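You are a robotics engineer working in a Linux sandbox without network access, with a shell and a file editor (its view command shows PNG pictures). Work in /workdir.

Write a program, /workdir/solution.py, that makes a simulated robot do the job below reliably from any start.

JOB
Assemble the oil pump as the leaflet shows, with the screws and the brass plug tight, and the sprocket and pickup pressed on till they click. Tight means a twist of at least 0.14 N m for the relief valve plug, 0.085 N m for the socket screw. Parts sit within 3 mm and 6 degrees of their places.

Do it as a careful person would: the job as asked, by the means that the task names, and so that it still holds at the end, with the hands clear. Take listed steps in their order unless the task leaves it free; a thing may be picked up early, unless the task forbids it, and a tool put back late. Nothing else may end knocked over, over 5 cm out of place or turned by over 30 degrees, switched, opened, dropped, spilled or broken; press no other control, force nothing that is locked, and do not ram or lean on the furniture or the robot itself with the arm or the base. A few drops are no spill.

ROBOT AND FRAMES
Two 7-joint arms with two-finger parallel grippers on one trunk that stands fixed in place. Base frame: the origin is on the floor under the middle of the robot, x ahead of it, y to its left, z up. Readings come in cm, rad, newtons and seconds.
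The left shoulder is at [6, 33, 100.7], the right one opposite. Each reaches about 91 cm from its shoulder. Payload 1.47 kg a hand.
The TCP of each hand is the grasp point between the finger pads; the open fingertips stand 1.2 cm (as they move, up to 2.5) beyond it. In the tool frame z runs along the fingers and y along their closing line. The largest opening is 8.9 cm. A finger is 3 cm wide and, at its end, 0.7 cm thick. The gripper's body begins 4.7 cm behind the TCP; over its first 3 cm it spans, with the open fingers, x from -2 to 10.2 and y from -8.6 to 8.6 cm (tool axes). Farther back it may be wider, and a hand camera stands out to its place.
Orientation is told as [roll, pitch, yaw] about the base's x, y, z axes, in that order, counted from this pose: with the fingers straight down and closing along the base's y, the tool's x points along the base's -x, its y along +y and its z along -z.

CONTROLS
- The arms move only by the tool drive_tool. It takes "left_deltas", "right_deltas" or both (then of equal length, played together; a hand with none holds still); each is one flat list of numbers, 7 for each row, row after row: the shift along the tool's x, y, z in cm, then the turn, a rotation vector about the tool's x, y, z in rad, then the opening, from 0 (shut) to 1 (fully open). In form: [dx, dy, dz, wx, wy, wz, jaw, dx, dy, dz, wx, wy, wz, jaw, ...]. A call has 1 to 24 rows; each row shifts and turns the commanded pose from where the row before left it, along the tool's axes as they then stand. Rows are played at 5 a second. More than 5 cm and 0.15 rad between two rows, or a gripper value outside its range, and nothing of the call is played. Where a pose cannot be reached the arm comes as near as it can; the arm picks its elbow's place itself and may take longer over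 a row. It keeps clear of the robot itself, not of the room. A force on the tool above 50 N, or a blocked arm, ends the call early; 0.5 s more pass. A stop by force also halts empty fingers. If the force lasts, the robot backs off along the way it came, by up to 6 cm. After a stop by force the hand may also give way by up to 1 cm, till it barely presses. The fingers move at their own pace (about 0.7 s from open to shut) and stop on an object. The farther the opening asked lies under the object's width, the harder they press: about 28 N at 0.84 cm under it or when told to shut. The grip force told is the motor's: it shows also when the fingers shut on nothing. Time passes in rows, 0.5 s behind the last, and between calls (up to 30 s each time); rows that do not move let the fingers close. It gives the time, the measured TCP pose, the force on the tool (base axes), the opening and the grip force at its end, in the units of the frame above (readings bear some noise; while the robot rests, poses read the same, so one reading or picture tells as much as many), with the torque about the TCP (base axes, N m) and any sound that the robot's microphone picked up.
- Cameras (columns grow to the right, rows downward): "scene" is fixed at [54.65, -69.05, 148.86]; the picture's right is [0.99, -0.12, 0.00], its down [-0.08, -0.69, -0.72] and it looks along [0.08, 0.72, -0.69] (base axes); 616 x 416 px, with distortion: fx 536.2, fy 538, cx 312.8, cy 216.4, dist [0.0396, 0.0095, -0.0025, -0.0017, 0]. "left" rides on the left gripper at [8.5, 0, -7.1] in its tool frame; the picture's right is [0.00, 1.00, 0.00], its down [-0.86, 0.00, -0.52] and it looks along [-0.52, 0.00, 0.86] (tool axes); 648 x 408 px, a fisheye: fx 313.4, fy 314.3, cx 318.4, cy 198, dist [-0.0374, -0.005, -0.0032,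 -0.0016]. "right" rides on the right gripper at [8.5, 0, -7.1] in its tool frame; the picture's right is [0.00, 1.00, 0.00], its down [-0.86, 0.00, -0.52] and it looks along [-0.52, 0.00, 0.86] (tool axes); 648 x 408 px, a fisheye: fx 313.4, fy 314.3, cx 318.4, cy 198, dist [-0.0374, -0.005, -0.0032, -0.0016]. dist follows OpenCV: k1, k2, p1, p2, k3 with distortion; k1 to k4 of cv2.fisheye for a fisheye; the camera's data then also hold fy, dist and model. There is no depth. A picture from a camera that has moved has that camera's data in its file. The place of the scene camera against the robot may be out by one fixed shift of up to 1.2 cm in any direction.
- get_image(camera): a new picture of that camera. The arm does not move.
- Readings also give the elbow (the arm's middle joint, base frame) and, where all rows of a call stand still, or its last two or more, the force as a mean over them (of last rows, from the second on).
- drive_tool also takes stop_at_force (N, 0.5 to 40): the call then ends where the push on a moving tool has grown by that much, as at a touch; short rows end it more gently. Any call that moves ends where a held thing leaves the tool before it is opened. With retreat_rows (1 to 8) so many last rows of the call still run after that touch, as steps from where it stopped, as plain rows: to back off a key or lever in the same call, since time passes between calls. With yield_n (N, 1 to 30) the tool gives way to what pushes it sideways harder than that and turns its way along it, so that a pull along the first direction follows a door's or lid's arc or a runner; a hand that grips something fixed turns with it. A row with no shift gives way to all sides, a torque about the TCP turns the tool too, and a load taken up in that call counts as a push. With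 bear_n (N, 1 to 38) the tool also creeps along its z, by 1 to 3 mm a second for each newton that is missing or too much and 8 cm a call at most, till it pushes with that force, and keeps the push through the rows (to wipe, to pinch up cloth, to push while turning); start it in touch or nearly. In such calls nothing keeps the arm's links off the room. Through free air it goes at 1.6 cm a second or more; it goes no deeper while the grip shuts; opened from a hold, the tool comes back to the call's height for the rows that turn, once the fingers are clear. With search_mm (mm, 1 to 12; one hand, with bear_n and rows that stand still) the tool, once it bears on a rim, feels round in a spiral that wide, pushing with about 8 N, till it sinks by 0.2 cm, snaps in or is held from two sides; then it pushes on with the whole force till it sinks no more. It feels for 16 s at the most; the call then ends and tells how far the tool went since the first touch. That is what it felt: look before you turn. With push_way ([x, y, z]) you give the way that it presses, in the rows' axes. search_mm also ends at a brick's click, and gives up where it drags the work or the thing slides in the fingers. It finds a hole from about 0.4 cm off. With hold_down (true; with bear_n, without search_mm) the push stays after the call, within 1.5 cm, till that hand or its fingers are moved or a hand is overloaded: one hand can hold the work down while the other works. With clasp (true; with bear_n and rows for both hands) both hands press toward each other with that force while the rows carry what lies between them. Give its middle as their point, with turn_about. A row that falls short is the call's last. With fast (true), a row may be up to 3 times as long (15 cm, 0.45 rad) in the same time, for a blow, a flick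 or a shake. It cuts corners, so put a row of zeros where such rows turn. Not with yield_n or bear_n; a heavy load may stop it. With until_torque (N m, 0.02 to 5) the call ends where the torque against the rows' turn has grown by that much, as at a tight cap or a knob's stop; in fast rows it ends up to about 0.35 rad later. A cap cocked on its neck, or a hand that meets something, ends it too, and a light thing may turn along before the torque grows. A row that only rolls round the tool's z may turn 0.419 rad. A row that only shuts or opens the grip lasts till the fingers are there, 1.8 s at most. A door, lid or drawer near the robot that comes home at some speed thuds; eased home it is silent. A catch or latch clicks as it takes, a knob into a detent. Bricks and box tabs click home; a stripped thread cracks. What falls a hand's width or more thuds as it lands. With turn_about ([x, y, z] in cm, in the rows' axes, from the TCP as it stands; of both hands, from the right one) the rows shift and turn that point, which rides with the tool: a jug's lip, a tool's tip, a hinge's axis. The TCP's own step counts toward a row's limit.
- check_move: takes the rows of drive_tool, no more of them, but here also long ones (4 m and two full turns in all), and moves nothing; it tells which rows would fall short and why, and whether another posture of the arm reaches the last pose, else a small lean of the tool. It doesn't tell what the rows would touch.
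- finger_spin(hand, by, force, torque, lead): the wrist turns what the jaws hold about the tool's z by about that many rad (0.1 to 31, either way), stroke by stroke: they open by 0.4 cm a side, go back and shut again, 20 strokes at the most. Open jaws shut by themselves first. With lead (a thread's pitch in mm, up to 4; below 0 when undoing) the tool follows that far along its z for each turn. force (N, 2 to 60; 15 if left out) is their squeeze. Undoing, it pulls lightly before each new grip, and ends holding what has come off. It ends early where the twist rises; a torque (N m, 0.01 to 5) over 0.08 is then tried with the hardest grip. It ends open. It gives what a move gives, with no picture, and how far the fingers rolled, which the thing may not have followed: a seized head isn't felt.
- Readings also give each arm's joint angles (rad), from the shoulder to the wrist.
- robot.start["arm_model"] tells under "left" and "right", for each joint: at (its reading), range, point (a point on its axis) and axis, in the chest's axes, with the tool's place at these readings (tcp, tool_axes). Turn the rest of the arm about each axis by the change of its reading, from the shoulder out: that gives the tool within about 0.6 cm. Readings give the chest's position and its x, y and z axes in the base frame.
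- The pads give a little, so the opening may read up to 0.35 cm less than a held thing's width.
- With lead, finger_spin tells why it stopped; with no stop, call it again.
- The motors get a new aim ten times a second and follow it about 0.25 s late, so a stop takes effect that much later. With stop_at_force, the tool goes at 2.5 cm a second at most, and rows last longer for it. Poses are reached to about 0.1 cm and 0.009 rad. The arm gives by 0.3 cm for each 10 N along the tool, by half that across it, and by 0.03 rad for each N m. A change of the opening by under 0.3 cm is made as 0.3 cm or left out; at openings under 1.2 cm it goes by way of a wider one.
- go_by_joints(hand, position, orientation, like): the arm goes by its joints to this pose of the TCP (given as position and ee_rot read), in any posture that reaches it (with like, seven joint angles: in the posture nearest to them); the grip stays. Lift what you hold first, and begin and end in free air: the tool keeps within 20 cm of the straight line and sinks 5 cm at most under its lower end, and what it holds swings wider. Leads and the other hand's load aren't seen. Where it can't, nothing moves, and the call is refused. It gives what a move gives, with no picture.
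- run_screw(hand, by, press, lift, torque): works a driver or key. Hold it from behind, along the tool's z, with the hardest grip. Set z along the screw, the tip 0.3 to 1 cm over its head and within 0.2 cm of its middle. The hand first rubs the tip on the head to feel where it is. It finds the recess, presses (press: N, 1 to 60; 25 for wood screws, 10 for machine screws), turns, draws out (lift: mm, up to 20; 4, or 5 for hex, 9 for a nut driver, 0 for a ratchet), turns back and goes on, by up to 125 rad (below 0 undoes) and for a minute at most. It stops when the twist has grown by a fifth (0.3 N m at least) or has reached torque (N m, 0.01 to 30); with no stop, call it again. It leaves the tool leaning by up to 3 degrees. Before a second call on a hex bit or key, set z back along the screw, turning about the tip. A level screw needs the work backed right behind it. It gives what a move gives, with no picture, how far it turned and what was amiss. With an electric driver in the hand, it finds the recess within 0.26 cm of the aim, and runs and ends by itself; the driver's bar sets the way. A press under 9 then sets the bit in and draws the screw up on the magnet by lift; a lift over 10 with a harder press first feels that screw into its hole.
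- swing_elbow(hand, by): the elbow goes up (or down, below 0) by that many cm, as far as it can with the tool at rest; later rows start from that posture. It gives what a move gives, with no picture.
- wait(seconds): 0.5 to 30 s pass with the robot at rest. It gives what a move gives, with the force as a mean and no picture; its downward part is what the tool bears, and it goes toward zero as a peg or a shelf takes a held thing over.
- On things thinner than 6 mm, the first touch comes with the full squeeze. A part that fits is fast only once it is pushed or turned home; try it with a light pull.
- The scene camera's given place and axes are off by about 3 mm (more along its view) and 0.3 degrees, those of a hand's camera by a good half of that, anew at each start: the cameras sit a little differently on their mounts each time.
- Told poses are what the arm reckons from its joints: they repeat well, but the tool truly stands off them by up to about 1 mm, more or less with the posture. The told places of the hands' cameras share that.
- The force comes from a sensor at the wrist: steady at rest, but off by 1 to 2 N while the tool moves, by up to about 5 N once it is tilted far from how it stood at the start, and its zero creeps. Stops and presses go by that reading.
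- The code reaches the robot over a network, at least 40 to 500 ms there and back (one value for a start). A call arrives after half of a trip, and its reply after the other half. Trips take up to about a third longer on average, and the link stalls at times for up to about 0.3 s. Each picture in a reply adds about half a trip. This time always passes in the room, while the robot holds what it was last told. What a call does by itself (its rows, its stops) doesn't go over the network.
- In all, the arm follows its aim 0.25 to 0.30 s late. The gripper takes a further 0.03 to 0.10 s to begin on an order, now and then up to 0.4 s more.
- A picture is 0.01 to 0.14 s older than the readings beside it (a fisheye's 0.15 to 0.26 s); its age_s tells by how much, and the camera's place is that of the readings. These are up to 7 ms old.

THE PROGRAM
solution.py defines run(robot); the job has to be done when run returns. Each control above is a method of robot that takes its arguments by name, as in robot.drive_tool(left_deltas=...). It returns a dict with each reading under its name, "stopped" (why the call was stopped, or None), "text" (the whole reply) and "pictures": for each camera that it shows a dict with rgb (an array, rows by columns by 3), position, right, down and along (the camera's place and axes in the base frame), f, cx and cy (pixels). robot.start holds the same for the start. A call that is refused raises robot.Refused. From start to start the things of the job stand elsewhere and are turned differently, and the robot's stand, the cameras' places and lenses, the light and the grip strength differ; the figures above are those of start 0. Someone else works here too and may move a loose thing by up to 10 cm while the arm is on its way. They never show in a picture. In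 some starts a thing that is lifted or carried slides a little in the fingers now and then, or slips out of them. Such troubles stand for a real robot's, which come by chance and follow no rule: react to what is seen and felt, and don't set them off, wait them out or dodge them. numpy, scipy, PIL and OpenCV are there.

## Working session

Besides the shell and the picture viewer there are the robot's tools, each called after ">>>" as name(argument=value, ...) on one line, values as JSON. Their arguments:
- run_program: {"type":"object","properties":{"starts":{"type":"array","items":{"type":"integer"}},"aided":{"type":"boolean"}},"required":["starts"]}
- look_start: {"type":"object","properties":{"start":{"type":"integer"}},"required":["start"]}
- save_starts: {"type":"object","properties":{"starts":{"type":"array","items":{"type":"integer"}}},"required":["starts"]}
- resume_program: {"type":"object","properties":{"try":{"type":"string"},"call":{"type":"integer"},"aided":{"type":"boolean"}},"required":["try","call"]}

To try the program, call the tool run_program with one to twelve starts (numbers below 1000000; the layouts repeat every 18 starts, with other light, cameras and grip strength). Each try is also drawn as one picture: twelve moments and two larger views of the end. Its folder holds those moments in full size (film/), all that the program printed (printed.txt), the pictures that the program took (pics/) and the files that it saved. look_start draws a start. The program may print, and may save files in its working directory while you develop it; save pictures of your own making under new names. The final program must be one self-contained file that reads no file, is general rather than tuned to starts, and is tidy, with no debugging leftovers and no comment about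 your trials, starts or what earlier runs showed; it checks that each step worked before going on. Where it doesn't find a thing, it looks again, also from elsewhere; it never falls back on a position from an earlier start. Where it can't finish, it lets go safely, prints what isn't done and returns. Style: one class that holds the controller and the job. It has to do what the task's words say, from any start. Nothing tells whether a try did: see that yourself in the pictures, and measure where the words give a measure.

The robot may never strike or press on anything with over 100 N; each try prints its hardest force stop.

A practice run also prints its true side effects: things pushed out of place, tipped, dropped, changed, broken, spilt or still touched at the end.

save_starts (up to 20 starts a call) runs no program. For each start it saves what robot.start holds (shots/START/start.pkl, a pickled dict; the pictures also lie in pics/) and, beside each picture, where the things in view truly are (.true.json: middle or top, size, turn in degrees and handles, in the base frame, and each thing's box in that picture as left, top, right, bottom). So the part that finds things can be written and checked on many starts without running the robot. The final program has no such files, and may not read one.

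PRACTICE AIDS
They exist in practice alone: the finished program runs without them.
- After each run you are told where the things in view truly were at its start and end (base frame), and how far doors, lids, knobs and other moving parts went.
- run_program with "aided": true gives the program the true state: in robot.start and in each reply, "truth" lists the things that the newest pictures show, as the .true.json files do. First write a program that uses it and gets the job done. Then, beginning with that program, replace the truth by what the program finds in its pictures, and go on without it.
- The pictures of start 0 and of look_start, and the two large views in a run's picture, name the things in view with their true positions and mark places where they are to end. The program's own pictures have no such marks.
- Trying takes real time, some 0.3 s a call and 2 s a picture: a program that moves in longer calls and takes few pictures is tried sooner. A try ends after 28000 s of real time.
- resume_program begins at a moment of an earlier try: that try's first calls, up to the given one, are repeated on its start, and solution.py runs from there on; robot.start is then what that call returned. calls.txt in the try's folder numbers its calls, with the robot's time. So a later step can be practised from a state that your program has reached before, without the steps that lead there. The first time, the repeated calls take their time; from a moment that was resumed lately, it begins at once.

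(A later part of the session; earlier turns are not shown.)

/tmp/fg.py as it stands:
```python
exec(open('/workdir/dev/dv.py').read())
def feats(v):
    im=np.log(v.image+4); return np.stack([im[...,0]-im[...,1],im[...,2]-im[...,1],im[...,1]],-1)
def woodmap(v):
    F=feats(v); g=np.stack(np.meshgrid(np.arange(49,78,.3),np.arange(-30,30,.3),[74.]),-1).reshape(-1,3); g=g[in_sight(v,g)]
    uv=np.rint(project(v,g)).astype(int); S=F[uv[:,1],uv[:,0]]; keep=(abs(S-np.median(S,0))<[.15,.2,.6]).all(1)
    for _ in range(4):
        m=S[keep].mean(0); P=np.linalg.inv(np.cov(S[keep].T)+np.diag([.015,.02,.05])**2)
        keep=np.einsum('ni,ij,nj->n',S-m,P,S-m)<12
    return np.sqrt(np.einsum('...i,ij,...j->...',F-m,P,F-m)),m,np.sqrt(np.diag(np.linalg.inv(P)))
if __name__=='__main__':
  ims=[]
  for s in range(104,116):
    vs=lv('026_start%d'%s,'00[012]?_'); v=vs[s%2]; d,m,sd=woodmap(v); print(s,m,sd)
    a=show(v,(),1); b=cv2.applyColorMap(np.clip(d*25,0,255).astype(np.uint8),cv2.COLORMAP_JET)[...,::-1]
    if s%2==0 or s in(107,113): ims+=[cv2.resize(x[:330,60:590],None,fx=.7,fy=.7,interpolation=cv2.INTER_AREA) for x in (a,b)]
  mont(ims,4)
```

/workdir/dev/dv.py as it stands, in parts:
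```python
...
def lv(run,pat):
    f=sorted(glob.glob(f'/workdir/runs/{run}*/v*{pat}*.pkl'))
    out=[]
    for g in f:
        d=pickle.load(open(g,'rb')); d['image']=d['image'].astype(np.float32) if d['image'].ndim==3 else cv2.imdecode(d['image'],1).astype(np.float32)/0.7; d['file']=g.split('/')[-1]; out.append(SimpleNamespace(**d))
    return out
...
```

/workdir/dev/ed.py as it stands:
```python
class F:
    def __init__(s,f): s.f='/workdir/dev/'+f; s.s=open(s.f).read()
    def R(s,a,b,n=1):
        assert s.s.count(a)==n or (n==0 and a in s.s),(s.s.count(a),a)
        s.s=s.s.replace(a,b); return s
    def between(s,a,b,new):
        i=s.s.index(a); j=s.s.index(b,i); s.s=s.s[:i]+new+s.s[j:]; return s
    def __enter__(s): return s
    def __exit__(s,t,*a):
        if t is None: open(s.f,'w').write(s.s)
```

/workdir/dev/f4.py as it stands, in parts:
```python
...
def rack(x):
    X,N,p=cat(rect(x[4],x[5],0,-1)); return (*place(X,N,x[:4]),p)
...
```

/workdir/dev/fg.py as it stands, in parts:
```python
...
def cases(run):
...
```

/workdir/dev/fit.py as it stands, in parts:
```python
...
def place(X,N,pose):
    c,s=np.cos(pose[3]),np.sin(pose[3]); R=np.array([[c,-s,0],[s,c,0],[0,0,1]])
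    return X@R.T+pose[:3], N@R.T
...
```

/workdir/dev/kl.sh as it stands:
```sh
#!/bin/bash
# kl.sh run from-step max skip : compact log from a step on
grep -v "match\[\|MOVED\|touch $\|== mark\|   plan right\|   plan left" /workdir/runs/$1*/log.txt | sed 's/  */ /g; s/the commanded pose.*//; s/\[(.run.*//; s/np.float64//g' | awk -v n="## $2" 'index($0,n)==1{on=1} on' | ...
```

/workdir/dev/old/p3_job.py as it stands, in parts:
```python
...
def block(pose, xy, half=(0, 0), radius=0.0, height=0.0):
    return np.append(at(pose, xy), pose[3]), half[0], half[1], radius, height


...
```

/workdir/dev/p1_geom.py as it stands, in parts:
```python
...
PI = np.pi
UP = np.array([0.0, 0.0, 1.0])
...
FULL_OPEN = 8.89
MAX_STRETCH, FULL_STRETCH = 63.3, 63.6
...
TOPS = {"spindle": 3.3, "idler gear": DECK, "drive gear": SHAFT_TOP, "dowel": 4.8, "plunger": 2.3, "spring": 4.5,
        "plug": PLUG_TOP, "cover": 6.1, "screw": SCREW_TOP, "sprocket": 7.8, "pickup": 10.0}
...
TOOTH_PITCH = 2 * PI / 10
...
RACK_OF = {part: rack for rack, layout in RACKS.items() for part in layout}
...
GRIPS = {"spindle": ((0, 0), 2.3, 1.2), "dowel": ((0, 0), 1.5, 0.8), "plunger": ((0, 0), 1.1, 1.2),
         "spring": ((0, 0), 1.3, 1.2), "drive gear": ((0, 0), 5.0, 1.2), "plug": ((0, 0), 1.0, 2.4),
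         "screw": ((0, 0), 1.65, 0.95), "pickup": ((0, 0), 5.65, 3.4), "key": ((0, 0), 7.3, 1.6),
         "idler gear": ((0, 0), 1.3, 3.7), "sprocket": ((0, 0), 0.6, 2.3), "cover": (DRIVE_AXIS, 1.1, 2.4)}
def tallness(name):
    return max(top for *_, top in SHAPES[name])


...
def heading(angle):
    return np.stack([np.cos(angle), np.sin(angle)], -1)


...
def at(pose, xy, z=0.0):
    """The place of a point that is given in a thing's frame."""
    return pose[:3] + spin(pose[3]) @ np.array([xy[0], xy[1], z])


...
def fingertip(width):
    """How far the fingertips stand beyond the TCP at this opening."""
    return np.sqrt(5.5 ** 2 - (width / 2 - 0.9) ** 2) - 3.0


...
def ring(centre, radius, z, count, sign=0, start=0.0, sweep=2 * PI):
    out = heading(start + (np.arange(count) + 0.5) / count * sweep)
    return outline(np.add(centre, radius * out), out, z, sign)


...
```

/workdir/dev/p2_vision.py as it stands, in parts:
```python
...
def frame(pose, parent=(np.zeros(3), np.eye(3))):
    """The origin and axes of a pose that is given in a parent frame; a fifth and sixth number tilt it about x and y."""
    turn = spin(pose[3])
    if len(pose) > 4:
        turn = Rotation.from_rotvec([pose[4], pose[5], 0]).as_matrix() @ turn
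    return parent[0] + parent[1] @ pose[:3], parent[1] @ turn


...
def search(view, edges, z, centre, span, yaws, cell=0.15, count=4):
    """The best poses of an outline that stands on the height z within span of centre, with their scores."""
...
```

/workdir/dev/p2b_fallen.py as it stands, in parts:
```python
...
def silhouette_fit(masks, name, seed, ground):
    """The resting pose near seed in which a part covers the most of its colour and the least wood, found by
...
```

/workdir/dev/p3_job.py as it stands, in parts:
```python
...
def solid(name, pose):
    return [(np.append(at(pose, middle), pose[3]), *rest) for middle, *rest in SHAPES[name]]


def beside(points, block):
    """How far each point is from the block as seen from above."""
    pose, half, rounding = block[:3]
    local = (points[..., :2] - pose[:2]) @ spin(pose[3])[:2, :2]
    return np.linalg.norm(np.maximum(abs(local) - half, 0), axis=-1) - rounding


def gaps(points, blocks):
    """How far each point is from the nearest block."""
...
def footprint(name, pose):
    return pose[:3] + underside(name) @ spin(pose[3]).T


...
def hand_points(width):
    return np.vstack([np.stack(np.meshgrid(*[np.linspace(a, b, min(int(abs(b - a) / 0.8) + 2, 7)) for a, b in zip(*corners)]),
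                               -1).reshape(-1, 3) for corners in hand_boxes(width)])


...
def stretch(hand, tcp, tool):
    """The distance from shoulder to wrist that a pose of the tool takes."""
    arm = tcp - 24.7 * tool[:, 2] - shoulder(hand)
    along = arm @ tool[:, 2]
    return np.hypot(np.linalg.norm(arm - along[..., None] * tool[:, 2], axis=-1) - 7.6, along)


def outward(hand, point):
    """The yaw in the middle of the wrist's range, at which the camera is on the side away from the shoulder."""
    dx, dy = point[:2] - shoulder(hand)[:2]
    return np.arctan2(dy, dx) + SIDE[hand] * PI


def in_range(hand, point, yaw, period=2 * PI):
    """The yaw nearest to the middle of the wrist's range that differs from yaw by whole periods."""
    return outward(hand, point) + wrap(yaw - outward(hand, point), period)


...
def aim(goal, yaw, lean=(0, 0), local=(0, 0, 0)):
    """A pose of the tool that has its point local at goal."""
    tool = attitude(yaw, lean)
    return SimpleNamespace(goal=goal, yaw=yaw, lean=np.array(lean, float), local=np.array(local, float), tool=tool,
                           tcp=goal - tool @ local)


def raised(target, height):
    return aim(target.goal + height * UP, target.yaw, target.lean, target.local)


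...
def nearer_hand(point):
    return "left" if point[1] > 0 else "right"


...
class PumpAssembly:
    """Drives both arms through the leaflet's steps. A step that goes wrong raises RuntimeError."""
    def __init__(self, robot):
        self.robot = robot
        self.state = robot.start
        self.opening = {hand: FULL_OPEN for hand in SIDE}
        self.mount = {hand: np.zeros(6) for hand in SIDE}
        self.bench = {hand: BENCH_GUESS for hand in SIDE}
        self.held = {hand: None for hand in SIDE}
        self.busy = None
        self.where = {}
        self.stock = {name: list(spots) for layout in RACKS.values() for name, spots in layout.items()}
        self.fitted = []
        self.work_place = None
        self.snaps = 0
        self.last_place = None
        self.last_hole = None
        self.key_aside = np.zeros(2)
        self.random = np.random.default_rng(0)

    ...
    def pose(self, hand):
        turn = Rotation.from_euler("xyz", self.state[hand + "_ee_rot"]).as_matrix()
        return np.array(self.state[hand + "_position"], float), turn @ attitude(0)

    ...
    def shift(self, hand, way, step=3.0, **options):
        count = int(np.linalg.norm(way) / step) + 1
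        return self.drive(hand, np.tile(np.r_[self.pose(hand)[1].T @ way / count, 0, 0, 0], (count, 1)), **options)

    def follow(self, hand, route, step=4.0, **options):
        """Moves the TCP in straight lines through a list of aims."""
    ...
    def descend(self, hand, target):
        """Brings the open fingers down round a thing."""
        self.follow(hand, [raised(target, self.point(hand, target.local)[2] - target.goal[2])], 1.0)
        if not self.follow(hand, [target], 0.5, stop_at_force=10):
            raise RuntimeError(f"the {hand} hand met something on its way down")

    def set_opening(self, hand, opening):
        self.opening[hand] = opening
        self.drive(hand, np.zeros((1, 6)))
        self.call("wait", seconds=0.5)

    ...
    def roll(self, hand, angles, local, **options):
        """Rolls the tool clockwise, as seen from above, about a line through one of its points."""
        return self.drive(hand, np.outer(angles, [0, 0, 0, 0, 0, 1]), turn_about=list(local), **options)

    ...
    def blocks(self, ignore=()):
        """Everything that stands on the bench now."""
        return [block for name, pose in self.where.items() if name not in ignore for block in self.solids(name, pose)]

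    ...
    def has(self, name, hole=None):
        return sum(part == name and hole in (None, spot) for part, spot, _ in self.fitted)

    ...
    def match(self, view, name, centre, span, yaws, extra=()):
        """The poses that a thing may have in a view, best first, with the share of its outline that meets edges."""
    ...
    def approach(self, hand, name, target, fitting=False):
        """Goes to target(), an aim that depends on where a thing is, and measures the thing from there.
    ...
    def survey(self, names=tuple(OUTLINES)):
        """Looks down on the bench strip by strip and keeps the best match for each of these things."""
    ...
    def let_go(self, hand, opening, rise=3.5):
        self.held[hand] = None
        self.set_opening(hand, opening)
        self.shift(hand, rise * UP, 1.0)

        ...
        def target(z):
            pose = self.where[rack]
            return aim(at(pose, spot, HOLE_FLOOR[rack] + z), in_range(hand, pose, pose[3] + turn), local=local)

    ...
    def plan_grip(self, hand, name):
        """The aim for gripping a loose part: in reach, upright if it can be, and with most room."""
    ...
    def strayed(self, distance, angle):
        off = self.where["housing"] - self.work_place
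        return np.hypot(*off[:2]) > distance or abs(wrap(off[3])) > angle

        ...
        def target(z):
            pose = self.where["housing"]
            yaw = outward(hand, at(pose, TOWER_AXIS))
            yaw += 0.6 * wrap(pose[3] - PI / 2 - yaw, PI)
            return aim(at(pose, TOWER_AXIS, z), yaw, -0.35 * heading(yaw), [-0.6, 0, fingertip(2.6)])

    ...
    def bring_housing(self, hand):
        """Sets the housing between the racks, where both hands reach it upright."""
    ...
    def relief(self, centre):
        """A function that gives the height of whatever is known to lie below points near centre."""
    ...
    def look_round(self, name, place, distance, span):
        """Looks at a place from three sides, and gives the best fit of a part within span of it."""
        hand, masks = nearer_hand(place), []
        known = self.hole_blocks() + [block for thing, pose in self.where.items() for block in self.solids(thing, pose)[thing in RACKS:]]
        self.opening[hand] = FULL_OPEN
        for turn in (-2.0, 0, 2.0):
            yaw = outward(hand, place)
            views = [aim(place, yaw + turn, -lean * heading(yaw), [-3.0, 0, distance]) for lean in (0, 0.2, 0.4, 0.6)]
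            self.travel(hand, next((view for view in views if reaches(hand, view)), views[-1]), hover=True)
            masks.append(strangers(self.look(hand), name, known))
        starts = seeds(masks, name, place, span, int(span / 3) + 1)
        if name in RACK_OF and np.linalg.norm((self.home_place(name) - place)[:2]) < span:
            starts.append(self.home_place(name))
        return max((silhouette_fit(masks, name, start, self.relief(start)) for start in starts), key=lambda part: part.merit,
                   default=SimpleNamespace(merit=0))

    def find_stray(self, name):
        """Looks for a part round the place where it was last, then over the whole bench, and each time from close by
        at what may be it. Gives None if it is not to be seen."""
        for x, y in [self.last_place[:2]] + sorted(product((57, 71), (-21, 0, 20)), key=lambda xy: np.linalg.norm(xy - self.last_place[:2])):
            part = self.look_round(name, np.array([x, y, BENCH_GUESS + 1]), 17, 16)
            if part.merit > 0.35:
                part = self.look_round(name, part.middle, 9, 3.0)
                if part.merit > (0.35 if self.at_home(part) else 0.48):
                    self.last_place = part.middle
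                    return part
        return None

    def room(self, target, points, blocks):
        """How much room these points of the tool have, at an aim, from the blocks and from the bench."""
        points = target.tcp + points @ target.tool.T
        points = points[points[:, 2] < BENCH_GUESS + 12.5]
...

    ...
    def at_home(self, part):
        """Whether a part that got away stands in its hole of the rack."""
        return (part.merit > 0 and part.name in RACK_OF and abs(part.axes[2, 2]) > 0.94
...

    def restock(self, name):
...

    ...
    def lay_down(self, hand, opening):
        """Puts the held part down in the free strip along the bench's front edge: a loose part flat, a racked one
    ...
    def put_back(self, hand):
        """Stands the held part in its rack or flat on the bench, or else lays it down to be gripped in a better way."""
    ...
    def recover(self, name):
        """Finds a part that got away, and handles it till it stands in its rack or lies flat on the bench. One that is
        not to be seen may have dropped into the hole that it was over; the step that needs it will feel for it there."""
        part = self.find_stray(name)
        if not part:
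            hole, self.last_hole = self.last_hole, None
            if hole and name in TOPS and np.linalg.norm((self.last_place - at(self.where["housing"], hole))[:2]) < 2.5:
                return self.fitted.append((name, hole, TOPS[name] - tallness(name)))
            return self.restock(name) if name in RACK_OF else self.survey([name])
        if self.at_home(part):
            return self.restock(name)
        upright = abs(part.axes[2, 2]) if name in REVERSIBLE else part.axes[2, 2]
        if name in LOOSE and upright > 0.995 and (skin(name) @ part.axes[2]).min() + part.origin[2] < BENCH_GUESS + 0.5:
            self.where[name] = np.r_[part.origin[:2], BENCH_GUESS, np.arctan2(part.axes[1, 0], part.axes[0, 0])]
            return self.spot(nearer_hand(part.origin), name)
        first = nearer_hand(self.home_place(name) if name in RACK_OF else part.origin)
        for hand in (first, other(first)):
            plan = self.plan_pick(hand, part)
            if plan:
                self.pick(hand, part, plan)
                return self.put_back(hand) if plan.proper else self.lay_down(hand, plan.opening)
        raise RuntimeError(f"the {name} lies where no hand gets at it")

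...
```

```bash
cd /workdir/dev && python3 - <<'EOF'
from ed import F
with F('p1_geom.py') as f:
    f.R('''def underside(name):''','''def clearance(points, blocks):
    """How far each point stays from the blocks while it comes straight down to its place."""
    return gaps(points, [(*block[:3], -np.inf, block[4]) for block in blocks])


def underside(name):''')
    f.R('''    """The wrist, the gripper's body, and the fingers with their links, as corner pairs in the tool's frame."""''',
        '''    """The wrist, the gripper's body, the camera, and the fingers with their links, as corner pairs in the tool's frame."""''')
    f.R('''    boxes = [([-4.4, -4.4, -20.0], [4.4, 4.4, -7.7]), ([-2.0, -4.2 - gap, -7.7], [10.2, 4.2 + gap, -4.7])]''',
        '''    boxes = [([-4.4, -4.4, -20.0], [4.4, 4.4, -7.7]), ([-2.0, -4.2 - gap, -7.7], [2.0, 4.2 + gap, -4.7]),
             ([2.0, -2.0, -12.0], [10.2, 2.0, -4.7])]''')
with F('p3_job.py') as f:
    f.between('    def plan_grip(self, hand, name):','    def take_loose','''    def plan_grip(self, hand, name):
        """The aim for gripping a loose part: in reach, upright if it can be, and with most room, also for the look
        at it from above."""
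        (axis, height, width), pose = GRIPS[name], self.where[name]
        goal, others, plans = at(pose, axis, height), self.blocks([name]), []
        narrow, wide = hand_points(width + 1.2), hand_points(6.5)
        if name == "cover":
            others.append(solid(name, pose)[2])
        for turn in np.arange(10) * TOOTH_PITCH if name == "idler gear" else np.arange(24) * PI / 12:
            yaw = in_range(hand, goal, pose[3] + turn)
            aside = abs(yaw - outward(hand, goal))
            for tilt in np.radians([0, 15, 25, 32, 38]):
                plan = aim(goal + UP * 0.7 * np.sin(tilt), yaw, -tilt * heading(yaw), [-0.8 * (tilt > 0), 0, fingertip(width)])
                if aside < (1.1 if tilt else 2.6) and max(stretch(hand, plan.tcp + [[0, 0, 0], [0, 0, 7]], plan.tool)) < MAX_STRETCH:
                    plan.ready = tilt == 0 and (name != "cover" or abs(turn - PI) < 0.01)
                    plan.room = clearance(plan.tcp + np.vstack([narrow @ plan.tool.T, wide @ plan.tool.T + 3.5 * UP]), others).min()
                    plans.append((min(plan.room, 0.7) + 0.3 * plan.ready - 0.5 * tilt - 0.05 * abs(aside - (0 if tilt else 1.7)), plan))
        if not plans:
            raise RuntimeError(f"the {name} is out of reach")
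        return max(plans, key=lambda plan: plan[0])[1]

''')
    f.R("return min(gaps(points, blocks).min(initial=9), points[:, 2]","return min(clearance(points, blocks).min(initial=9), points[:, 2]")
EOF
cat > cov.py <<'EOF'
from dv import *
name=sys.argv[1]
v=lv('041_start129','0982')[0]
j=PumpAssembly(SimpleNamespace(start={})); j.where=dict(v.where); j.where.pop('sprocket')
if name=='sprocket': j.stock=v.stock; j.fitted=v.fitted
ys=np.arange(*eval(sys.argv[2]))
print('   ',''.join('%3d'%y for y in ys))
for x in np.arange(86,51,-2):
    s=''
    for y in ys:
        p=np.array([x,y,74,-1.57]); j.where[name]=p
        if gaps(footprint(name,p),j.blocks([name])).min()<0.1 or gaps(p[:3]+0.2*UP,j.blocks([name]))<0.5: s+='  #'; continue
        try: pl=j.plan_grip(nearer_hand(p),name); s+=('  R' if pl.ready else '  t') if pl.room>0.45 else '%3d'%(pl.room*10)
        except RuntimeError: s+='  x'
    print('%3d'%x,s)
EOF
time python3 cov.py sprocket "-32,8,2"
```

```text
    -32-30-28-26-24-22-20-18-16-14-12-10 -8 -6 -4 -2  0  2  4  6Traceback (most recent call last):
  File "<stdin>", line 3, in <module>
  File "/workdir/dev/ed.py", line 4, in R
    assert s.s.count(a)==n or (n==0 and a in s.s),(s.s.count(a),a)
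           ^^^^^^^^^^^^^^^^^^^^^^^^^^^^^^^^^^^^^^
AssertionError: (0, 'def underside(name):')
Traceback (most recent call last):
  File "/workdir/dev/cov.py", line 13, in <module>
    try: pl=j.plan_grip(nearer_hand(p),name); s+=('  R' if pl.ready else '  t') if pl.room>0.45 else '%3d'%(pl.room*10)
                                                                                   ^^^^^^^
AttributeError: 'types.SimpleNamespace' object has no attribute 'room'

real	0m1.552s
user	0m0.788s
sys	0m0.081s
```

```bash
cd /workdir/dev && python3 - <<'EOF'
from ed import F
with F('p3_job.py') as f:
    f.R('''def underside(name):''','''def clearance(points, blocks):
    """How far each point stays from the blocks while it comes straight down to its place."""
    return gaps(points, [(*block[:3], -np.inf, block[4]) for block in blocks])


def underside(name):''')
    f.R('''    """The wrist, the gripper's body, and the fingers with their links, as corner pairs in the tool's frame."""''',
        '''    """The wrist, the gripper's body, the camera, and the fingers with their links, as corner pairs in the tool's frame."""''')
    f.R('''    boxes = [([-4.4, -4.4, -20.0], [4.4, 4.4, -7.7]), ([-2.0, -4.2 - gap, -7.7], [10.2, 4.2 + gap, -4.7])]''',
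        '''    boxes = [([-4.4, -4.4, -20.0], [4.4, 4.4, -7.7]), ([-2.0, -4.2 - gap, -7.7], [2.0, 4.2 + gap, -4.7]),
             ([2.0, -2.0, -12.0], [10.2, 2.0, -4.7])]''')
    f.between('    def plan_grip(self, hand, name):','    def take_loose','''    def plan_grip(self, hand, name):
        """The aim for gripping a loose part: in reach, upright if it can be, and with most room, also for the look
        at it from above."""
        (axis, height, width), pose = GRIPS[name], self.where[name]
        goal, others, plans = at(pose, axis, height), self.blocks([name]), []
        narrow, wide = hand_points(width + 1.2), hand_points(6.5)
        if name == "cover":
            others.append(solid(name, pose)[2])
        for turn in np.arange(10) * TOOTH_PITCH if name == "idler gear" else np.arange(24) * PI / 12:
            yaw = in_range(hand, goal, pose[3] + turn)
            aside = abs(yaw - outward(hand, goal))
            for tilt in np.radians([0, 15, 25, 32, 38]):
                plan = aim(goal + UP * 0.7 * np.sin(tilt), yaw, -tilt * heading(yaw), [-0.8 * (tilt > 0), 0, fingertip(width)])
                if aside < (1.1 if tilt else 2.6) and max(stretch(hand, plan.tcp + [[0, 0, 0], [0, 0, 7]], plan.tool)) < MAX_STRETCH:
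                    plan.ready = tilt == 0 and (name != "cover" or abs(turn - PI) < 0.01)
                    plan.room = clearance(plan.tcp + np.vstack([narrow @ plan.tool.T, wide @ plan.tool.T + 3.5 * UP]), others).min()
                    plans.append((min(plan.room, 0.7) + 0.3 * plan.ready - 0.5 * tilt - 0.05 * abs(aside - (0 if tilt else 1.7)), plan))
        if not plans:
            raise RuntimeError(f"the {name} is out of reach")
        return max(plans, key=lambda plan: plan[0])[1]

''')
    f.R("return min(gaps(points, blocks).min(initial=9), points[:, 2]","return min(clearance(points, blocks).min(initial=9), points[:, 2]")
EOF
time python3 cov.py sprocket "-32,8,2"
```

```text
    -32-30-28-26-24-22-20-18-16-14-12-10 -8 -6 -4 -2  0  2  4  6
 86   t  t  t  t  t  2  t  t  t  t  t  t  t  t  x  x  x  x  x  t
 84   1  0 -3 -3 -3 -3  t  t  t  t  t  t  t  t  t  t  t  t  t  t
 82   1 -1 -4 -4 -4 -5 -5  3  t  t  t  t  t  t  t  t  t  t  t  t
 80  -5 -6 -6 -6 -6 -5 -4  t  t  t  t  t  t  t  t  t  t  t  t  t
 78  -6  #  #  #  # -6 -5  t  t  t  t  t  t  t  t  t  t  t  t  t
 76   0  #  #  #  # -7 -1  t  t  t  t  t  t  t  t  t  t  t  t  t
 74   0  #  #  #  #  0  t  R  R  t  t  t  t  t  t  t  t  t  t  t
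 72   t  #  #  #  #  0  t  R  R  R  R  R  t  t  t  t  t  t  t  t
 70   R  t  0  0  0  3  2  R  R  R  R  R  R  R  R  t  t  t  R  R
 68   R  #  #  #  #  #  #  #  #  R  R  R  R  R  R  R  R  R  R  R
 66   #  #  #  #  #  #  #  #  #  R  R  R  R  R  4  4  4  4  R  R
 64   #  #  #  #  #  #  #  #  #  R  R  R  0  #  #  #  #  #  #  #
 62   #  #  #  #  #  #  #  #  #  R  R  #  #  #  #  #  #  #  #  #
 60   #  #  #  #  #  #  #  #  #  R  R  #  #  #  #  #  #  #  #  #
 58   #  #  #  #  #  #  #  #  #  R  R  #  #  #  #  #  #  #  #  #
 56   #  #  #  #  #  #  #  #  #  R  R  R  3  #  #  #  #  #  #  R
 54   R  R  R  R  R  R  R  R  R  R  R  R  R  R  R  R  R  R  R  R
 52   R  R  R  R  R  R  R  R  R  R  R  R  R  R  R  R  R  R  R  R
real	1m21.405s
user	0m41.464s
sys	0m0.083s
```

```bash
cd /workdir/dev && python3 - <<'EOF'
from ed import F
with F('p3_job.py') as f:
    f.R('''            for spot in near[np.argsort(np.linalg.norm(near - origin, axis=1) - 10 * np.minimum(room, 2.2))[:600]]:
''','''            elbow_room = clearance(near + at(pose, axis, 7.5), others)
            cost = np.linalg.norm(near - origin, axis=1) - 10 * np.minimum(room, 2.2) - 3 * np.minimum(elbow_room, 6.0)
            for spot in near[np.argsort(cost)[:600]]:
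''')
    f.R('''        low = end[2] + (body @ target.tool[2]).min() < self.bench[hand] + 3.0
''','''        low = (end[2] + (body @ target.tool[2]).min() < self.bench[hand] + 3.0
               or clearance(end + body @ target.tool.T, self.blocks(ignore)).min() < 0.2)
''')
EOF
cat /tmp/bash_jobs.1000/21ee90838d7d/stdout | tail -100
```

```text
2
```

```bash
cd /workdir/dev && cat /tmp/bash_jobs.1000/21ee90838d7d/stdout | sed 's/  */ /g' | tail -100 | cut -c1-90
```

```text
2
< 117 104 spindle C ok 0.62 e0.21 t90/90 
> 117 104 spindle C ok 0.68 e0.06 t90/90 
< 117 2003 dowel W bad 0.79 [59 -8 80] 
< 117 4129 idler gear W bad 0.67 [67 10 75] 
> 117 4129 idler gear W bad 0.75 [67 10 76] 
< 117 413 screw W ok 0.41 e0.05 t0/0 
> 117 413 screw W ok 0.30 e0.13 t0/0 
< 117 4139 idler gear W bad 0.42 [67 9 76] 
< 117 4271 key W bad 0.38 [ 63 -28 80] 
> 117 4271 key W bad 0.41 [73 8 80] 
< 118 164 screw W ok 0.53 e0.57 t10/0 bad 0.36 [56 -1 75] 
> 118 164 screw W ok 0.43 e0.55 t16/0 bad 0.36 [56 -1 75] 
< 118 3443 cover W ok 0.90 e0.23 t16/16 
> 118 3443 cover W ok 0.92 e0.13 t16/16 
< 118 3453 cover C ok 0.89 e0.09 t16/16 
> 118 3453 cover C ok 0.90 e0.07 t16/16 
< 118 3521 key W bad 0.77 [ 69 -14 75]
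> 118 3521 key W bad 0.76 [ 69 -14 75]
< 118 469 drive gear W ok 0.84 e0.31 t90/90 
> 118 469 drive gear W ok 0.84 e0.30 t90/90 bad 0.40 [66 24 77] 
< 118 479 drive gear C ok 0.82 e0.15 t90/90 
> 118 479 drive gear C ok 0.81 e0.23 t90/90 
< 118 82 spindle W ok 0.81 e0.11 t90/90 
> 118 82 spindle W ok 0.81 e0.12 t90/90 
< 118 92 spindle C ok 0.72 e0.09 t90/90 
> 118 92 spindle C ok 0.71 e0.08 t90/90 
< 117 94 spindle W ok 0.61 e0.41 t90/90 bad 0.44 [66 22 76] 
> 117 94 spindle W ok 0.74 e0.06 t90/90 bad 0.44 [66 22 76] 
```

```bash
cd /workdir/dev && python3 - <<'EOF'
from ed import F
with F('p2b_fallen.py') as f:
    f.R("""    steel = np.maximum((blue - 0.1 * bright - 0.17) / 0.06, np.minimum((-bright - 1.25) / 0.2, (blue - red + 0.33) / 0.1))
""","""    black = np.minimum((-bright - 1.25) / 0.2, (blue - red + np.maximum(-bright - 1.6, 0.33)) / 0.1)
    steel = np.maximum((blue - 0.1 * bright - 0.17) / 0.06, black)
""")
EOF
cat > fh.py <<'EOF'
exec(open('/workdir/dev/fg.py').read().split("if __name__=='__main__':\n    from multi")[0])
from multiprocessing import Pool
cs=[c for r in ('029_start117','029_start118') for c in cases(r) if c.idx<=2 and c.name=='screw']+[c for r in sys.argv[1:] for c in cases(r) if c.idx<=101 and c.name!='key'][:40]
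with Pool(2) as p: print(' | '.join(r for r in p.map(judge,cs,1)))
EOF
timeout 570 python3 fh.py 030_start105 035_start107 035_start114 041_start127 041_start130 041_start131; grep -h "round\[" ../runs/{030_start105,035_start107,035_start114,041_start130,041_start131}/log.txt | grep -v key | sed 's/  */ /g; s/\[[^]]*\] \([01]\.[0-9][0-9]\).*/\1/' | tr '\n' ';'
```

```text
117 413 screw W ok 0.36 e0.83 t180/0 | 117 423 screw W | 118 164 screw W ok 0.48 e0.56 t12/0 bad 0.36 [56 -1 75] | 118 174 screw W | 105 556 screw W ok 0.39 e0.09 t17/10 | 105 566 screw C ok 0.56 e0.08 t17/10 | 107 331 spring W ok 0.63 e0.42 t90/90 | 107 341 spring C ok 0.71 e0.41 t90/90 | 107 550 screw W ok 0.29 e0.09 t0/0 | 107 560 screw C | 114 57 idler gear W ok 0.79 e0.04 t0/0 | 114 67 idler gear C ok 0.80 e0.12 t180/0 | 114 572 screw W ok 0.38 e0.09 t0/0 | 114 582 screw C ok 0.50 e0.05 t0/0 | 127 194 drive gear W ok 0.77 e0.13 t31/31 bad 0.76 [62  7 76] | 127 204 drive gear C ok 0.76 e0.12 t33/30 | 127 371 dowel W ok 0.47 e0.34 t90/90 | 127 381 dowel C MISS [61.0, -0.9, 77.6] t2 | 127 410 dowel W ok 0.51 e0.28 t90/90 | 127 420 dowel C MISS [61.0, -0.9, 77.6] t2 | 127 449 dowel W ok 0.48 e0.32 t90/90 | 127 459 dowel C MISS [61.0, -0.9, 77.6] t2 | 127 488 dowel W ok 0.51 e0.24 t77/90 | 127 498 dowel C MISS [61.0, -0.9, 77.6] t2 | 127 527 dowel W ok 0.49 e0.67 t90/90 | 127 537 dowel C MISS [61.0, -0.9, 77.6] t2 | 130 219 drive gear W ok 0.91 e0.22 t101/105 | 130 229 drive gear C ok 0.85 e0.18 t107/105 | 130 307 drive gear W ok 0.54 e0.17 t0/0 | 130 317 drive gear C ok 0.49 e0.17 t0/0 | 130 529 spring W ok 0.69 e0.36 t90/90 | 130 539 spring C ok 0.75 e0.28 t90/90 | 131 276 dowel W ok 0.36 e0.03 t180/0 | 131 286 dowel C ok 0.47 e0.04 t180/0
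 round[556] screw 0.45; round[566] screw 0.58; round[331] spring 0.63; round[341] spring 0.71; round[550] screw 0.47; round[560] screw 0.22; round[570] screw 0.35; round[580] screw 0.41; round[590] screw 0.52; round[57] idler gear 0.82; round[67] idler gear 0.84; round[572] screw 0.41; round[582] screw 0.53; round[219] drive gear 0.83; round[229] drive gear 0.77; round[256] drive gear 0.89; round[266] drive gear 0.85; round[307] drive gear 0.60; round[317] drive gear 0.57; round[529] spring 0.69; round[539] spring 0.74; round[567] spring 0.76; round[577] spring 0.78; round[276] dowel 0.36; round[286] dowel 0.47;
```

```bash
cd /workdir/dev && python3 - <<'EOF'
from ed import F
with F('p2b_fallen.py') as f:
    f.R("""    black = np.minimum((-bright - 1.25) / 0.2, (blue - red + np.maximum(-bright - 1.6, 0.33)) / 0.1)
    steel = np.maximum((blue - 0.1 * bright - 0.17) / 0.06, black)
    shade = {"spring": green, "plug": brass, "plunger": brass, "key": np.maximum(orange, steel)}.get(name, steel)
""","""    grey, dark, no_shadow = (blue - 0.1 * bright - 0.17) / 0.06, (-bright - 1.25) / 0.2, (blue - red + 0.36) / 0.1
    black, steel = np.maximum(grey, dark), np.maximum(grey, np.minimum(dark, no_shadow))
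    shade = {"spring": green, "plug": brass, "plunger": brass, "screw": black, "key": np.maximum(orange, black)}.get(name, steel)
""")
with F('p3_job.py') as f:
    f.R("""        self.last_hole = None
        self.key_aside""","""        self.last_hole = None
        self.doubts = []
        self.key_aside""")
    f.R('''        """Looks at a place from three sides, and gives the best fit of a part within span of it."""''',
        '''        """Looks at a place from three sides, and gives the best fit of a part within span of it. Fits at places
        that have led to nothing before count for less."""
        def rank(part):
            return part.merit * (0.6 if any(np.linalg.norm(part.middle - doubt) < 1.0 for doubt in self.doubts) else 1.0)
''')
    f.R('''        return max((silhouette_fit(masks, name, start, self.relief(start)) for start in starts), key=lambda part: part.merit,
                   default=SimpleNamespace(merit=0))''','''        return max((silhouette_fit(masks, name, start, self.relief(start)) for start in starts), key=rank,
                   default=SimpleNamespace(merit=0))''')
    f.R('''            if part.merit > 0.35:
                part = self.look_round(name, part.middle, 9, 3.0)
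                if part.merit > (0.35 if self.at_home(part) else 0.48):
                    self.last_place = part.middle
                    return part
''','''            if part.merit > 0.35:
                place = part.middle
                part = self.look_round(name, place, 9, 3.0)
                self.doubts.append(place)
                if part.merit > (0.35 if self.at_home(part) else 0.48):
                    self.last_place = part.middle
                    return part
''')
    f.R('''                return self.put_back(hand) if plan.proper else self.lay_down(hand, plan.opening)
        raise RuntimeError(f"the {name} lies where no hand gets at it")''','''                self.doubts.clear()
                return self.put_back(hand) if plan.proper else self.lay_down(hand, plan.opening)
        if not self.strayed(1.0, 0.1):
            raise RuntimeError(f"the {name} lies where no hand gets at it")
        self.doubts.clear()
        self.bring_housing("right")''')
EOF
grep -n "def look_round" -A 20 p3_job.py
```

```text
710:    def look_round(self, name, place, distance, span):
711-        """Looks at a place from three sides, and gives the best fit of a part within span of it. Fits at places
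712-        that have led to nothing before count for less."""
713-        def rank(part):
714-            return part.merit * (0.6 if any(np.linalg.norm(part.middle - doubt) < 1.0 for doubt in self.doubts) else 1.0)
715-
716-        hand, masks = nearer_hand(place), []
717-        known = self.hole_blocks() + [block for thing, pose in self.where.items() for block in self.solids(thing, pose)[thing in RACKS:]]
718-        self.opening[hand] = FULL_OPEN
719-        for turn in (-2.0, 0, 2.0):
720-            yaw = outward(hand, place)
721-            views = [aim(place, yaw + turn, -lean * heading(yaw), [-3.0, 0, distance]) for lean in (0, 0.2, 0.4, 0.6)]
722-            self.travel(hand, next((view for view in views if reaches(hand, view)), views[-1]), hover=True)
723-            masks.append(strangers(self.look(hand), name, known))
724-        starts = seeds(masks, name, place, span, int(span / 3) + 1)
725-        if name in RACK_OF and np.linalg.norm((self.home_place(name) - place)[:2]) < span:
726-            starts.append(self.home_place(name))
727-        return max((silhouette_fit(masks, name, start, self.relief(start)) for start in starts), key=rank,
728-                   default=SimpleNamespace(merit=0))
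729-
730-    def find_stray(self, name):
```

```bash
cd /workdir/dev && python3 - <<'EOF'
from ed import F
with F('p3_job.py') as f:
    f.R('''                self.doubts.clear()
                return self.put_back''','''                return self.put_back''')
    f.R('''        self.doubts.clear()
        self.bring_housing("right")''','''        self.bring_housing("right")''')
    f.R('''        part = self.find_stray(name)
        if not part:
''','''        part = self.find_stray(name)
        if not part and self.strayed(2.5, 0.3):
            return self.bring_housing("right")
        if not part:
''')
    f.R('''does not get back to its place")
''','''does not get back to its place")
        self.doubts.clear()
''')
EOF
W=200 ./kl.sh 041_start130 "fit the drive gear" 36 0; W=200 ./kl.sh 041_start127 "fit the drive gear" 14 0
```

```text
## fit the drive gear
 grip left drive gear 1.2 [0.12 0.43 0.67] [0.04 0. 7.44]
 T183[0.03 0.01 0.2 ]t0 i[ 0.14 -0.04 7.45]
 [189 334s] drive_tool stopped in row 5 (left hand): the held thing left the tool 
 travel left [60.19 0.19 86.01] 2.43 [0. 0.] at [61.28 4.33 85.95] ((4.939185307179587), array([0., 0.])) [0.897, 0.696, -0.565, 1.478, 0.4, 1.082, 2.047]
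!! fit the drive gear: the drive gear slipped out of the left hand (189) 
 round[219] drive gear [61.28 4.33 75. ] 0.83 [63.44 8.25 75.87] tilt 107 TRUE ([63.5, 7.2, 75.6], 105)
 round[229] drive gear [63.44 8.25 75.87] 0.77 [63.3 8.18 75.87] tilt 107 TRUE ([63.5, 7.2, 75.6], 105)
 plan_pick left aside 2.0 pitch 0 [0. 0. 1.79] open 2.1 False 6s
 grip left drive gear 1.2 [-0.29 -0.43 0.53] [ 5.15 -0.02 0.29]
 T236[-0.19 0.01 0.02]t105 T239[-0.21 -0.02 -0. ]t87
 laid [55. 8. 76.53] pitch -18
 round[256] drive gear [55. 8. 75.] 0.89 [55.6 7.84 75.83] tilt 90 TRUE ([54.7, 8.0, 75.8], 90)
 round[266] drive gear [55.6 7.84 75.83] 0.85 [55.6 7.8 75.83] tilt 90 TRUE ([54.7, 8.0, 75.8], 90)
 plan_pick left aside 0.3 pitch 60 [0. 0. 1.79] open 2.1 True 6s
 grip left drive gear 1.2 [ 0.52 0.71 -1.43] [ 2.71 -0.01 6.39]
 T273[-0.04 0.04 -0.01]t90 T276[ 1.58 -0.02 2.64]t0
 [277 540s] drive_tool stopped in row 1 (left hand): the held thing left the tool 
 travel left [64.63 15.02 83.54] 0.95 [-0.42 -0.32] at [64.65 14.94 84.48] ((3.7927173504278366), array([-0.41, -0.32])) [-0.148, 1.063, 0.641, 0.939, -0.134, 1.574, 0.967]
!! fit the drive gear: the drive gear slipped out of the left hand (277) 
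 round[307] drive gear [64.65 14.94 75. ] 0.60 [64.02 14.41 77.47] tilt 0 TRUE ([64.0, 14.4, 78.2], 0)
 round[317] drive gear [64.02 14.41 77.47] 0.57 [63.97 14.37 77.47] tilt 0 TRUE ([64.0, 14.4, 78.2], 0)
 grip left drive gear 1.2 [-0.75 0.01 -0.05] [ 0.1 -0.01 7.43]
 T331[-0.08 0.05 0.2 ]t0 i[ 0.02 -0.04 7.43] p0.69
 inserted housing 1.91 of 2.10 calls 12 [ 0.03 -0.05]
 p7.28
 excess -0.12
## fit dowel 1
 grip left dowel 0.8 [-0.61 -0.04 0.35] [-0.88 -0. 4. ]
 T373[0. 0. 0.2]t0 p2.64
 inserted housing 0.76 of 0.80 calls 13 [0.03 0.07]
 [406 763s] drive_tool stopped in row 3 (left hand): the arm was blocked 
 p4.75
 excess -0.05
## fit dowel 2
 grip left dowel 0.8 [-0.77 0.19 0.23] [ 0.02 -0. 3.97]
## fit the drive gear
 grip left drive gear 1.2 [ 0.25 -0.29 0.19] [0.05 0. 7.48]
 T158[-0. 0.02 0.02]t0 i[ 0.06 -0.01 7.49]
 [164 279s] drive_tool stopped in row 6 (left hand): the held thing left the tool 
 travel left [60.12 0.36 85.85] 2.43 [-0. 0.] at [60.63 2.13 85.84] ((4.995185307179586), array([-0., 0.])) [0.92, 0.717, -0.559, 1.442, 0.4, 1.1, 2.143]
!! fit the drive gear: the drive gear slipped out of the left hand (164) 
 round[194] drive gear [60.63 2.13 75. ] 0.72 [63.26 7.37 76.46] tilt 33 TRUE ([63.9, 7.4, 77.2], 31)
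 round[204] drive gear [63.26 7.37 76.46] 0.72 [63.26 7.39 76.46] tilt 33 TRUE ([63.9, 7.4, 77.2], 31)
 plan_pick left aside -2.6 pitch 0 [0. 0. 1.79] open 2.1 True 9s
 grip left drive gear 1.2 [ 0.24 -1.07 0.47] [2.86 0.02 6.26]
 T212[-0.06 0.04 -0.08]t30 T215[-0.07 -0.02 0.01]t20 T216[ 0.02 -0.07 -0.03]t3 p1.50 p1.48 p1.50
 inserted pin rack 0.70 of 0.75 calls 24 [0.15 0.08]
 grip left drive gear 1.2 [-0.11 -0.31 0.12] [0.01 0.01 7.51]
 T255[-0.2 0.01 -0.06]t0 i[-0.15 0. 7.5 ] T261[-0.01 0.03 -0.02]t0
```

```bash
cd /workdir/runs && python3 - <<'EOF'
import glob,re
for f in sorted(glob.glob('0[34]*/log.txt')):
    if f[:3] not in ('030','035','041'): continue
    L=open(f).read().split('\n'); out=[]
    for i,l in enumerate(L):
        m=re.match(r'!! .*: the (.*) slipped out of the (\w+) hand \((\d+)\)',l)
        if m:
            g=[k for k in L[:i] if k.startswith('   grip ')]
            gi=max(k for k in range(i) if L[k].startswith('   grip '))
            t0=next((re.search(r' (\d+)s\]',k) for k in L[gi:i] if 'true[' in k),None); t1=next((re.search(r' (\d+)s\]',k) for k in L[i-1:gi:-1] if 'left the tool' in k),None)
            r=next((k for k in L[i:i+40] if 'round[' in k),''); p=re.search(r'\] [a-z ]+ \[ ?([-\d.]+) +([-\d.]+)',r); T=re.search(r'TRUE \(\[([^\]]*)\], (\d+)',r)
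            out.append('%s dt%s at(%s) -> %s'%(m[1],t0 and t1 and int(t1[1])-int(t0[1]),p and '%.0f,%.0f'%(float(p[1]),float(p[2])),T and T[1]+' t'+T[2]))
    if out: print(f[:12],'; '.join(out))
EOF
```

```text
030_start105 screw dt3 at(58,-29) -> 58.8, -28.8, 75.8 t10
030_start109 spindle dt5 at(60,5) -> 56.9, 10.0, 74.6 t90
035_start107 spring dt4 at(63,15) -> 62.7, 17.6, 76.1 t90; screw dt2 at(60,-18) -> 58.8, -18.1, 75.8 t0
035_start108 spindle dt5 at(60,4) -> 56.9, 8.8, 74.6 t90; screw dt5 at(58,-19) -> 58.7, -21.9, 75.8 t13; key dtNone at(53,-1) -> None
035_start113 idler gear dt10 at(60,-3) -> None
035_start114 idler gear dt2 at(69,8) -> 68.2, 6.7, 75.1 t0; screw dt4 at(60,-18) -> 58.9, -18.2, 75.8 t0; key dtNone at(53,-1) -> None
041_start127 drive gear dt8 at(61,2) -> 63.9, 7.4, 77.2 t31; dowel dt6 at(60,4) -> 61.0, -0.9, 77.6 t2
041_start129 sprocket dt3 at(73,-16) -> 73.1, -16.1, 74.8 t0
041_start130 drive gear dt7 at(61,4) -> 63.5, 7.2, 75.6 t105; drive gear dt8 at(65,15) -> 64.0, 14.4, 78.2 t0; spring dt6 at(64,16) -> 62.3, 19.2, 76.1 t90
041_start131 dowel dt5 at(59,19) -> 59.0, 23.0, 75.9 t0
```

```bash
cd /workdir/dev && python3 - <<'EOF'
from ed import F
with F('p3_job.py') as f:
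    f.R('''    # ---------------------------------------------------------------- parts that got away
''','''    def tip_housing(self):
        """Sheds whatever has fallen onto the housing, by tipping its plain end down; an empty pocket is poured out.
        The housing is then set down clear of the place where that fell."""
        def grip(z):
            pose = self.where["housing"]
            return aim(at(pose, (-1.0, 0), z), in_range(hand, pose, pose[3] + PI), -0.4 * heading(pose[3]), [0, 0, fingertip(6.8)])

        def lowest(spot, turn, tilt):
            target = aim(at(self.work_place, spot, 1.7), low.yaw + turn, (tilt - 0.4) * heading(pose[3] + turn), low.local)
            return next(above for above in map(partial(raised, target), np.arange(0.8, 25, 0.4)) if self.room(above, load, blocks) > 0.7)

        hand, self.opening["left"] = "left", FULL_OPEN
        self.approach(hand, "housing", lambda: grip(8.5), fitting=True)
        low, pose, blocks = grip(1.7), self.where["housing"], self.blocks(["housing"])
        load = np.vstack([hand_points(6.8), ring((0, 0), 5.5, -30, 12)[:, :3], (footprint("housing", pose) - low.tcp) @ low.tool])
        tipping = [lowest((0, 3.5), 0.45, tilt) for tilt in np.linspace(0, 1.2 if self.has("idler gear") else 2.15, 12)]
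        self.descend(hand, low)
        self.set_opening(hand, 0)
        self.follow(hand, [raised(low, 0.8)] + tipping, 1.0, stop_at_force=25)
        self.roll(hand, [0.1, 0.1, -0.1, -0.1, -0.1, -0.1, 0.1, 0.1] * 3, low.local)
        self.last_place = tipping[0].goal
        self.follow(hand, tipping[::-1] + [raised(lowest((-1.0, 0), 0, 0), 1.2), raised(lowest((-1.0, -5.5), 0, 0), 1.2)], 1.0)
        self.shift(hand, -3.0 * UP, 0.15, stop_at_force=8)
        self.where["housing"] = np.append(at(self.work_place, (0, -5.5)), pose[3])
        self.let_go(hand, FULL_OPEN, 7.0)
        self.spot(hand, "housing", anew=True)

    # ---------------------------------------------------------------- parts that got away
''')
    f.between('''    def recover(self, name):''','''        if self.at_home(part):
            return self.restock(name)''','''    def on_housing(self, place, margin):
        return beside(place, solid("housing", self.where["housing"])[0]) < margin

    def recover_unseen(self, name):
        """A part that is not to be seen may have dropped into the hole that it was over, and the step that needs it
        will feel for it there. Or it is on or behind the housing, or back in its rack."""
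        hole, self.last_hole = self.last_hole, None
        if hole and name not in ("idler gear", "key") and np.linalg.norm((self.last_place - at(self.where["housing"], hole))[:2]) < 1.5:
            self.fitted.append((name, hole, TOPS[name] - tallness(name)))
        elif self.on_housing(self.last_place, 3.0) and self.tippings < 2:
            self.tippings += 1
            self.tip_housing()
        elif self.strayed(2.5, 0.3):
            self.bring_housing("right")
        elif name in RACK_OF:
            self.restock(name)
        else:
            self.survey([name])

    def recover(self, name):
        """Finds a part that got away, and handles it till it stands in its rack or lies flat on the bench."""
        part = self.find_stray(name)
        if not part:
            return self.recover_unseen(name)
''')
    f.R('''        if not self.strayed(1.0, 0.1):
            raise RuntimeError(f"the {name} lies where no hand gets at it")
        self.bring_housing("right")''','''        if self.on_housing(part.middle, 0.5):
            return self.tip_housing()
        if not self.strayed(1.0, 0.1):
            raise RuntimeError(f"the {name} lies where no hand gets at it")
        self.bring_housing("right")''')
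    f.R('''        self.doubts = []
''','''        self.doubts = []
        self.tippings = 0
''')
    f.R('''        self.doubts.clear()
''','''        self.doubts, self.tippings = [], 0
''')
EOF
cat > t.py <<'EOF'
from dv import *
v=lv('041_start123','')[12]
j=PumpAssembly(SimpleNamespace(start={})); j.where=dict(v.where); print(j.where); hand='left'
j.work_place=pose=j.where['housing']=np.array([60.0,-1.15,74,-PI/2])
low=aim(at(pose, (-1.0, 0), 1.7), in_range(hand, pose, pose[3] + PI), -0.4 * heading(pose[3]), [0, 0, fingertip(6.8)])
print(low.yaw-outward(hand,pose),-low.tool[:,0],low.tool[:,0],[stretch(hand,low.tcp+z*UP,low.tool) for z in (0,7)])
blocks=j.blocks(['housing'])
load = np.vstack([hand_points(6.8), ring((0, 0), 5.5, -30, 12)[:, :3], (footprint("housing", pose) - low.tcp) @ low.tool])
def lowest(spot, turn, tilt):
    target = aim(at(j.work_place, spot, 1.7), low.yaw + turn, (tilt - 0.4) * heading(pose[3] + turn), low.local)
    return next(above for above in map(partial(raised, target), np.arange(0.8, 25, 0.4)) if j.room(above, load, blocks) > 0.7)
for t in np.linspace(0,2.15,8):
    a=lowest((0,3.5),0.45,t); print('%.2f'%t,a.goal,a.tcp-24.7*a.tool[:,2],stretch(hand,a.tcp,a.tool))
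EOF
python3 t.py
```

```text
{'screw rack': array([ 61.638, -23.252,  73.957,  -0.   ]), 'cover': array([72.193, 25.373, 74.12 ,  4.993]), 'pin rack': array([61.449, 18.552, 74.272, -0.   ]), 'housing': array([60.257, -1.047, 73.966,  4.691]), 'idler gear': array([81.127,  9.793, 74.   ,  0.361]), 'key block': array([ 75.467, -26.147,  74.507,   0.001]), 'sprocket': array([82.74 , -6.586, 74.   ,  0.232])}
-1.0068880609146431 [0.    0.921 0.389] [-0.    -0.921 -0.389] [np.float64(61.99253472673285), np.float64(62.52424843903458)]
0.00 [63.5  -1.15 76.5 ] [ 68.005 -10.477 100.999] 68.64235661497285
0.31 [63.5  -1.15 77.7 ] [ 64.573  -3.371 104.184] 61.505121834832934
0.61 [63.5  -1.15 78.9 ] [ 61.04    3.943 104.891] 54.827706456039024
0.92 [63.5  -1.15 79.3 ] [ 57.737  10.78  102.364] 49.28457372537611
1.23 [63.5  -1.15 79.3 ] [54.974 16.501 97.279] 45.688423554899316
1.54 [63.5  -1.15 79.3 ] [53.008 20.57  90.511] 44.285576545102806
1.84 [63.5  -1.15 81.3 ] [52.025 22.605 84.694] 44.15426153454891
2.15 [63.5  -1.15 86.5 ] [52.116 22.417 81.759] 44.57069786759285
```

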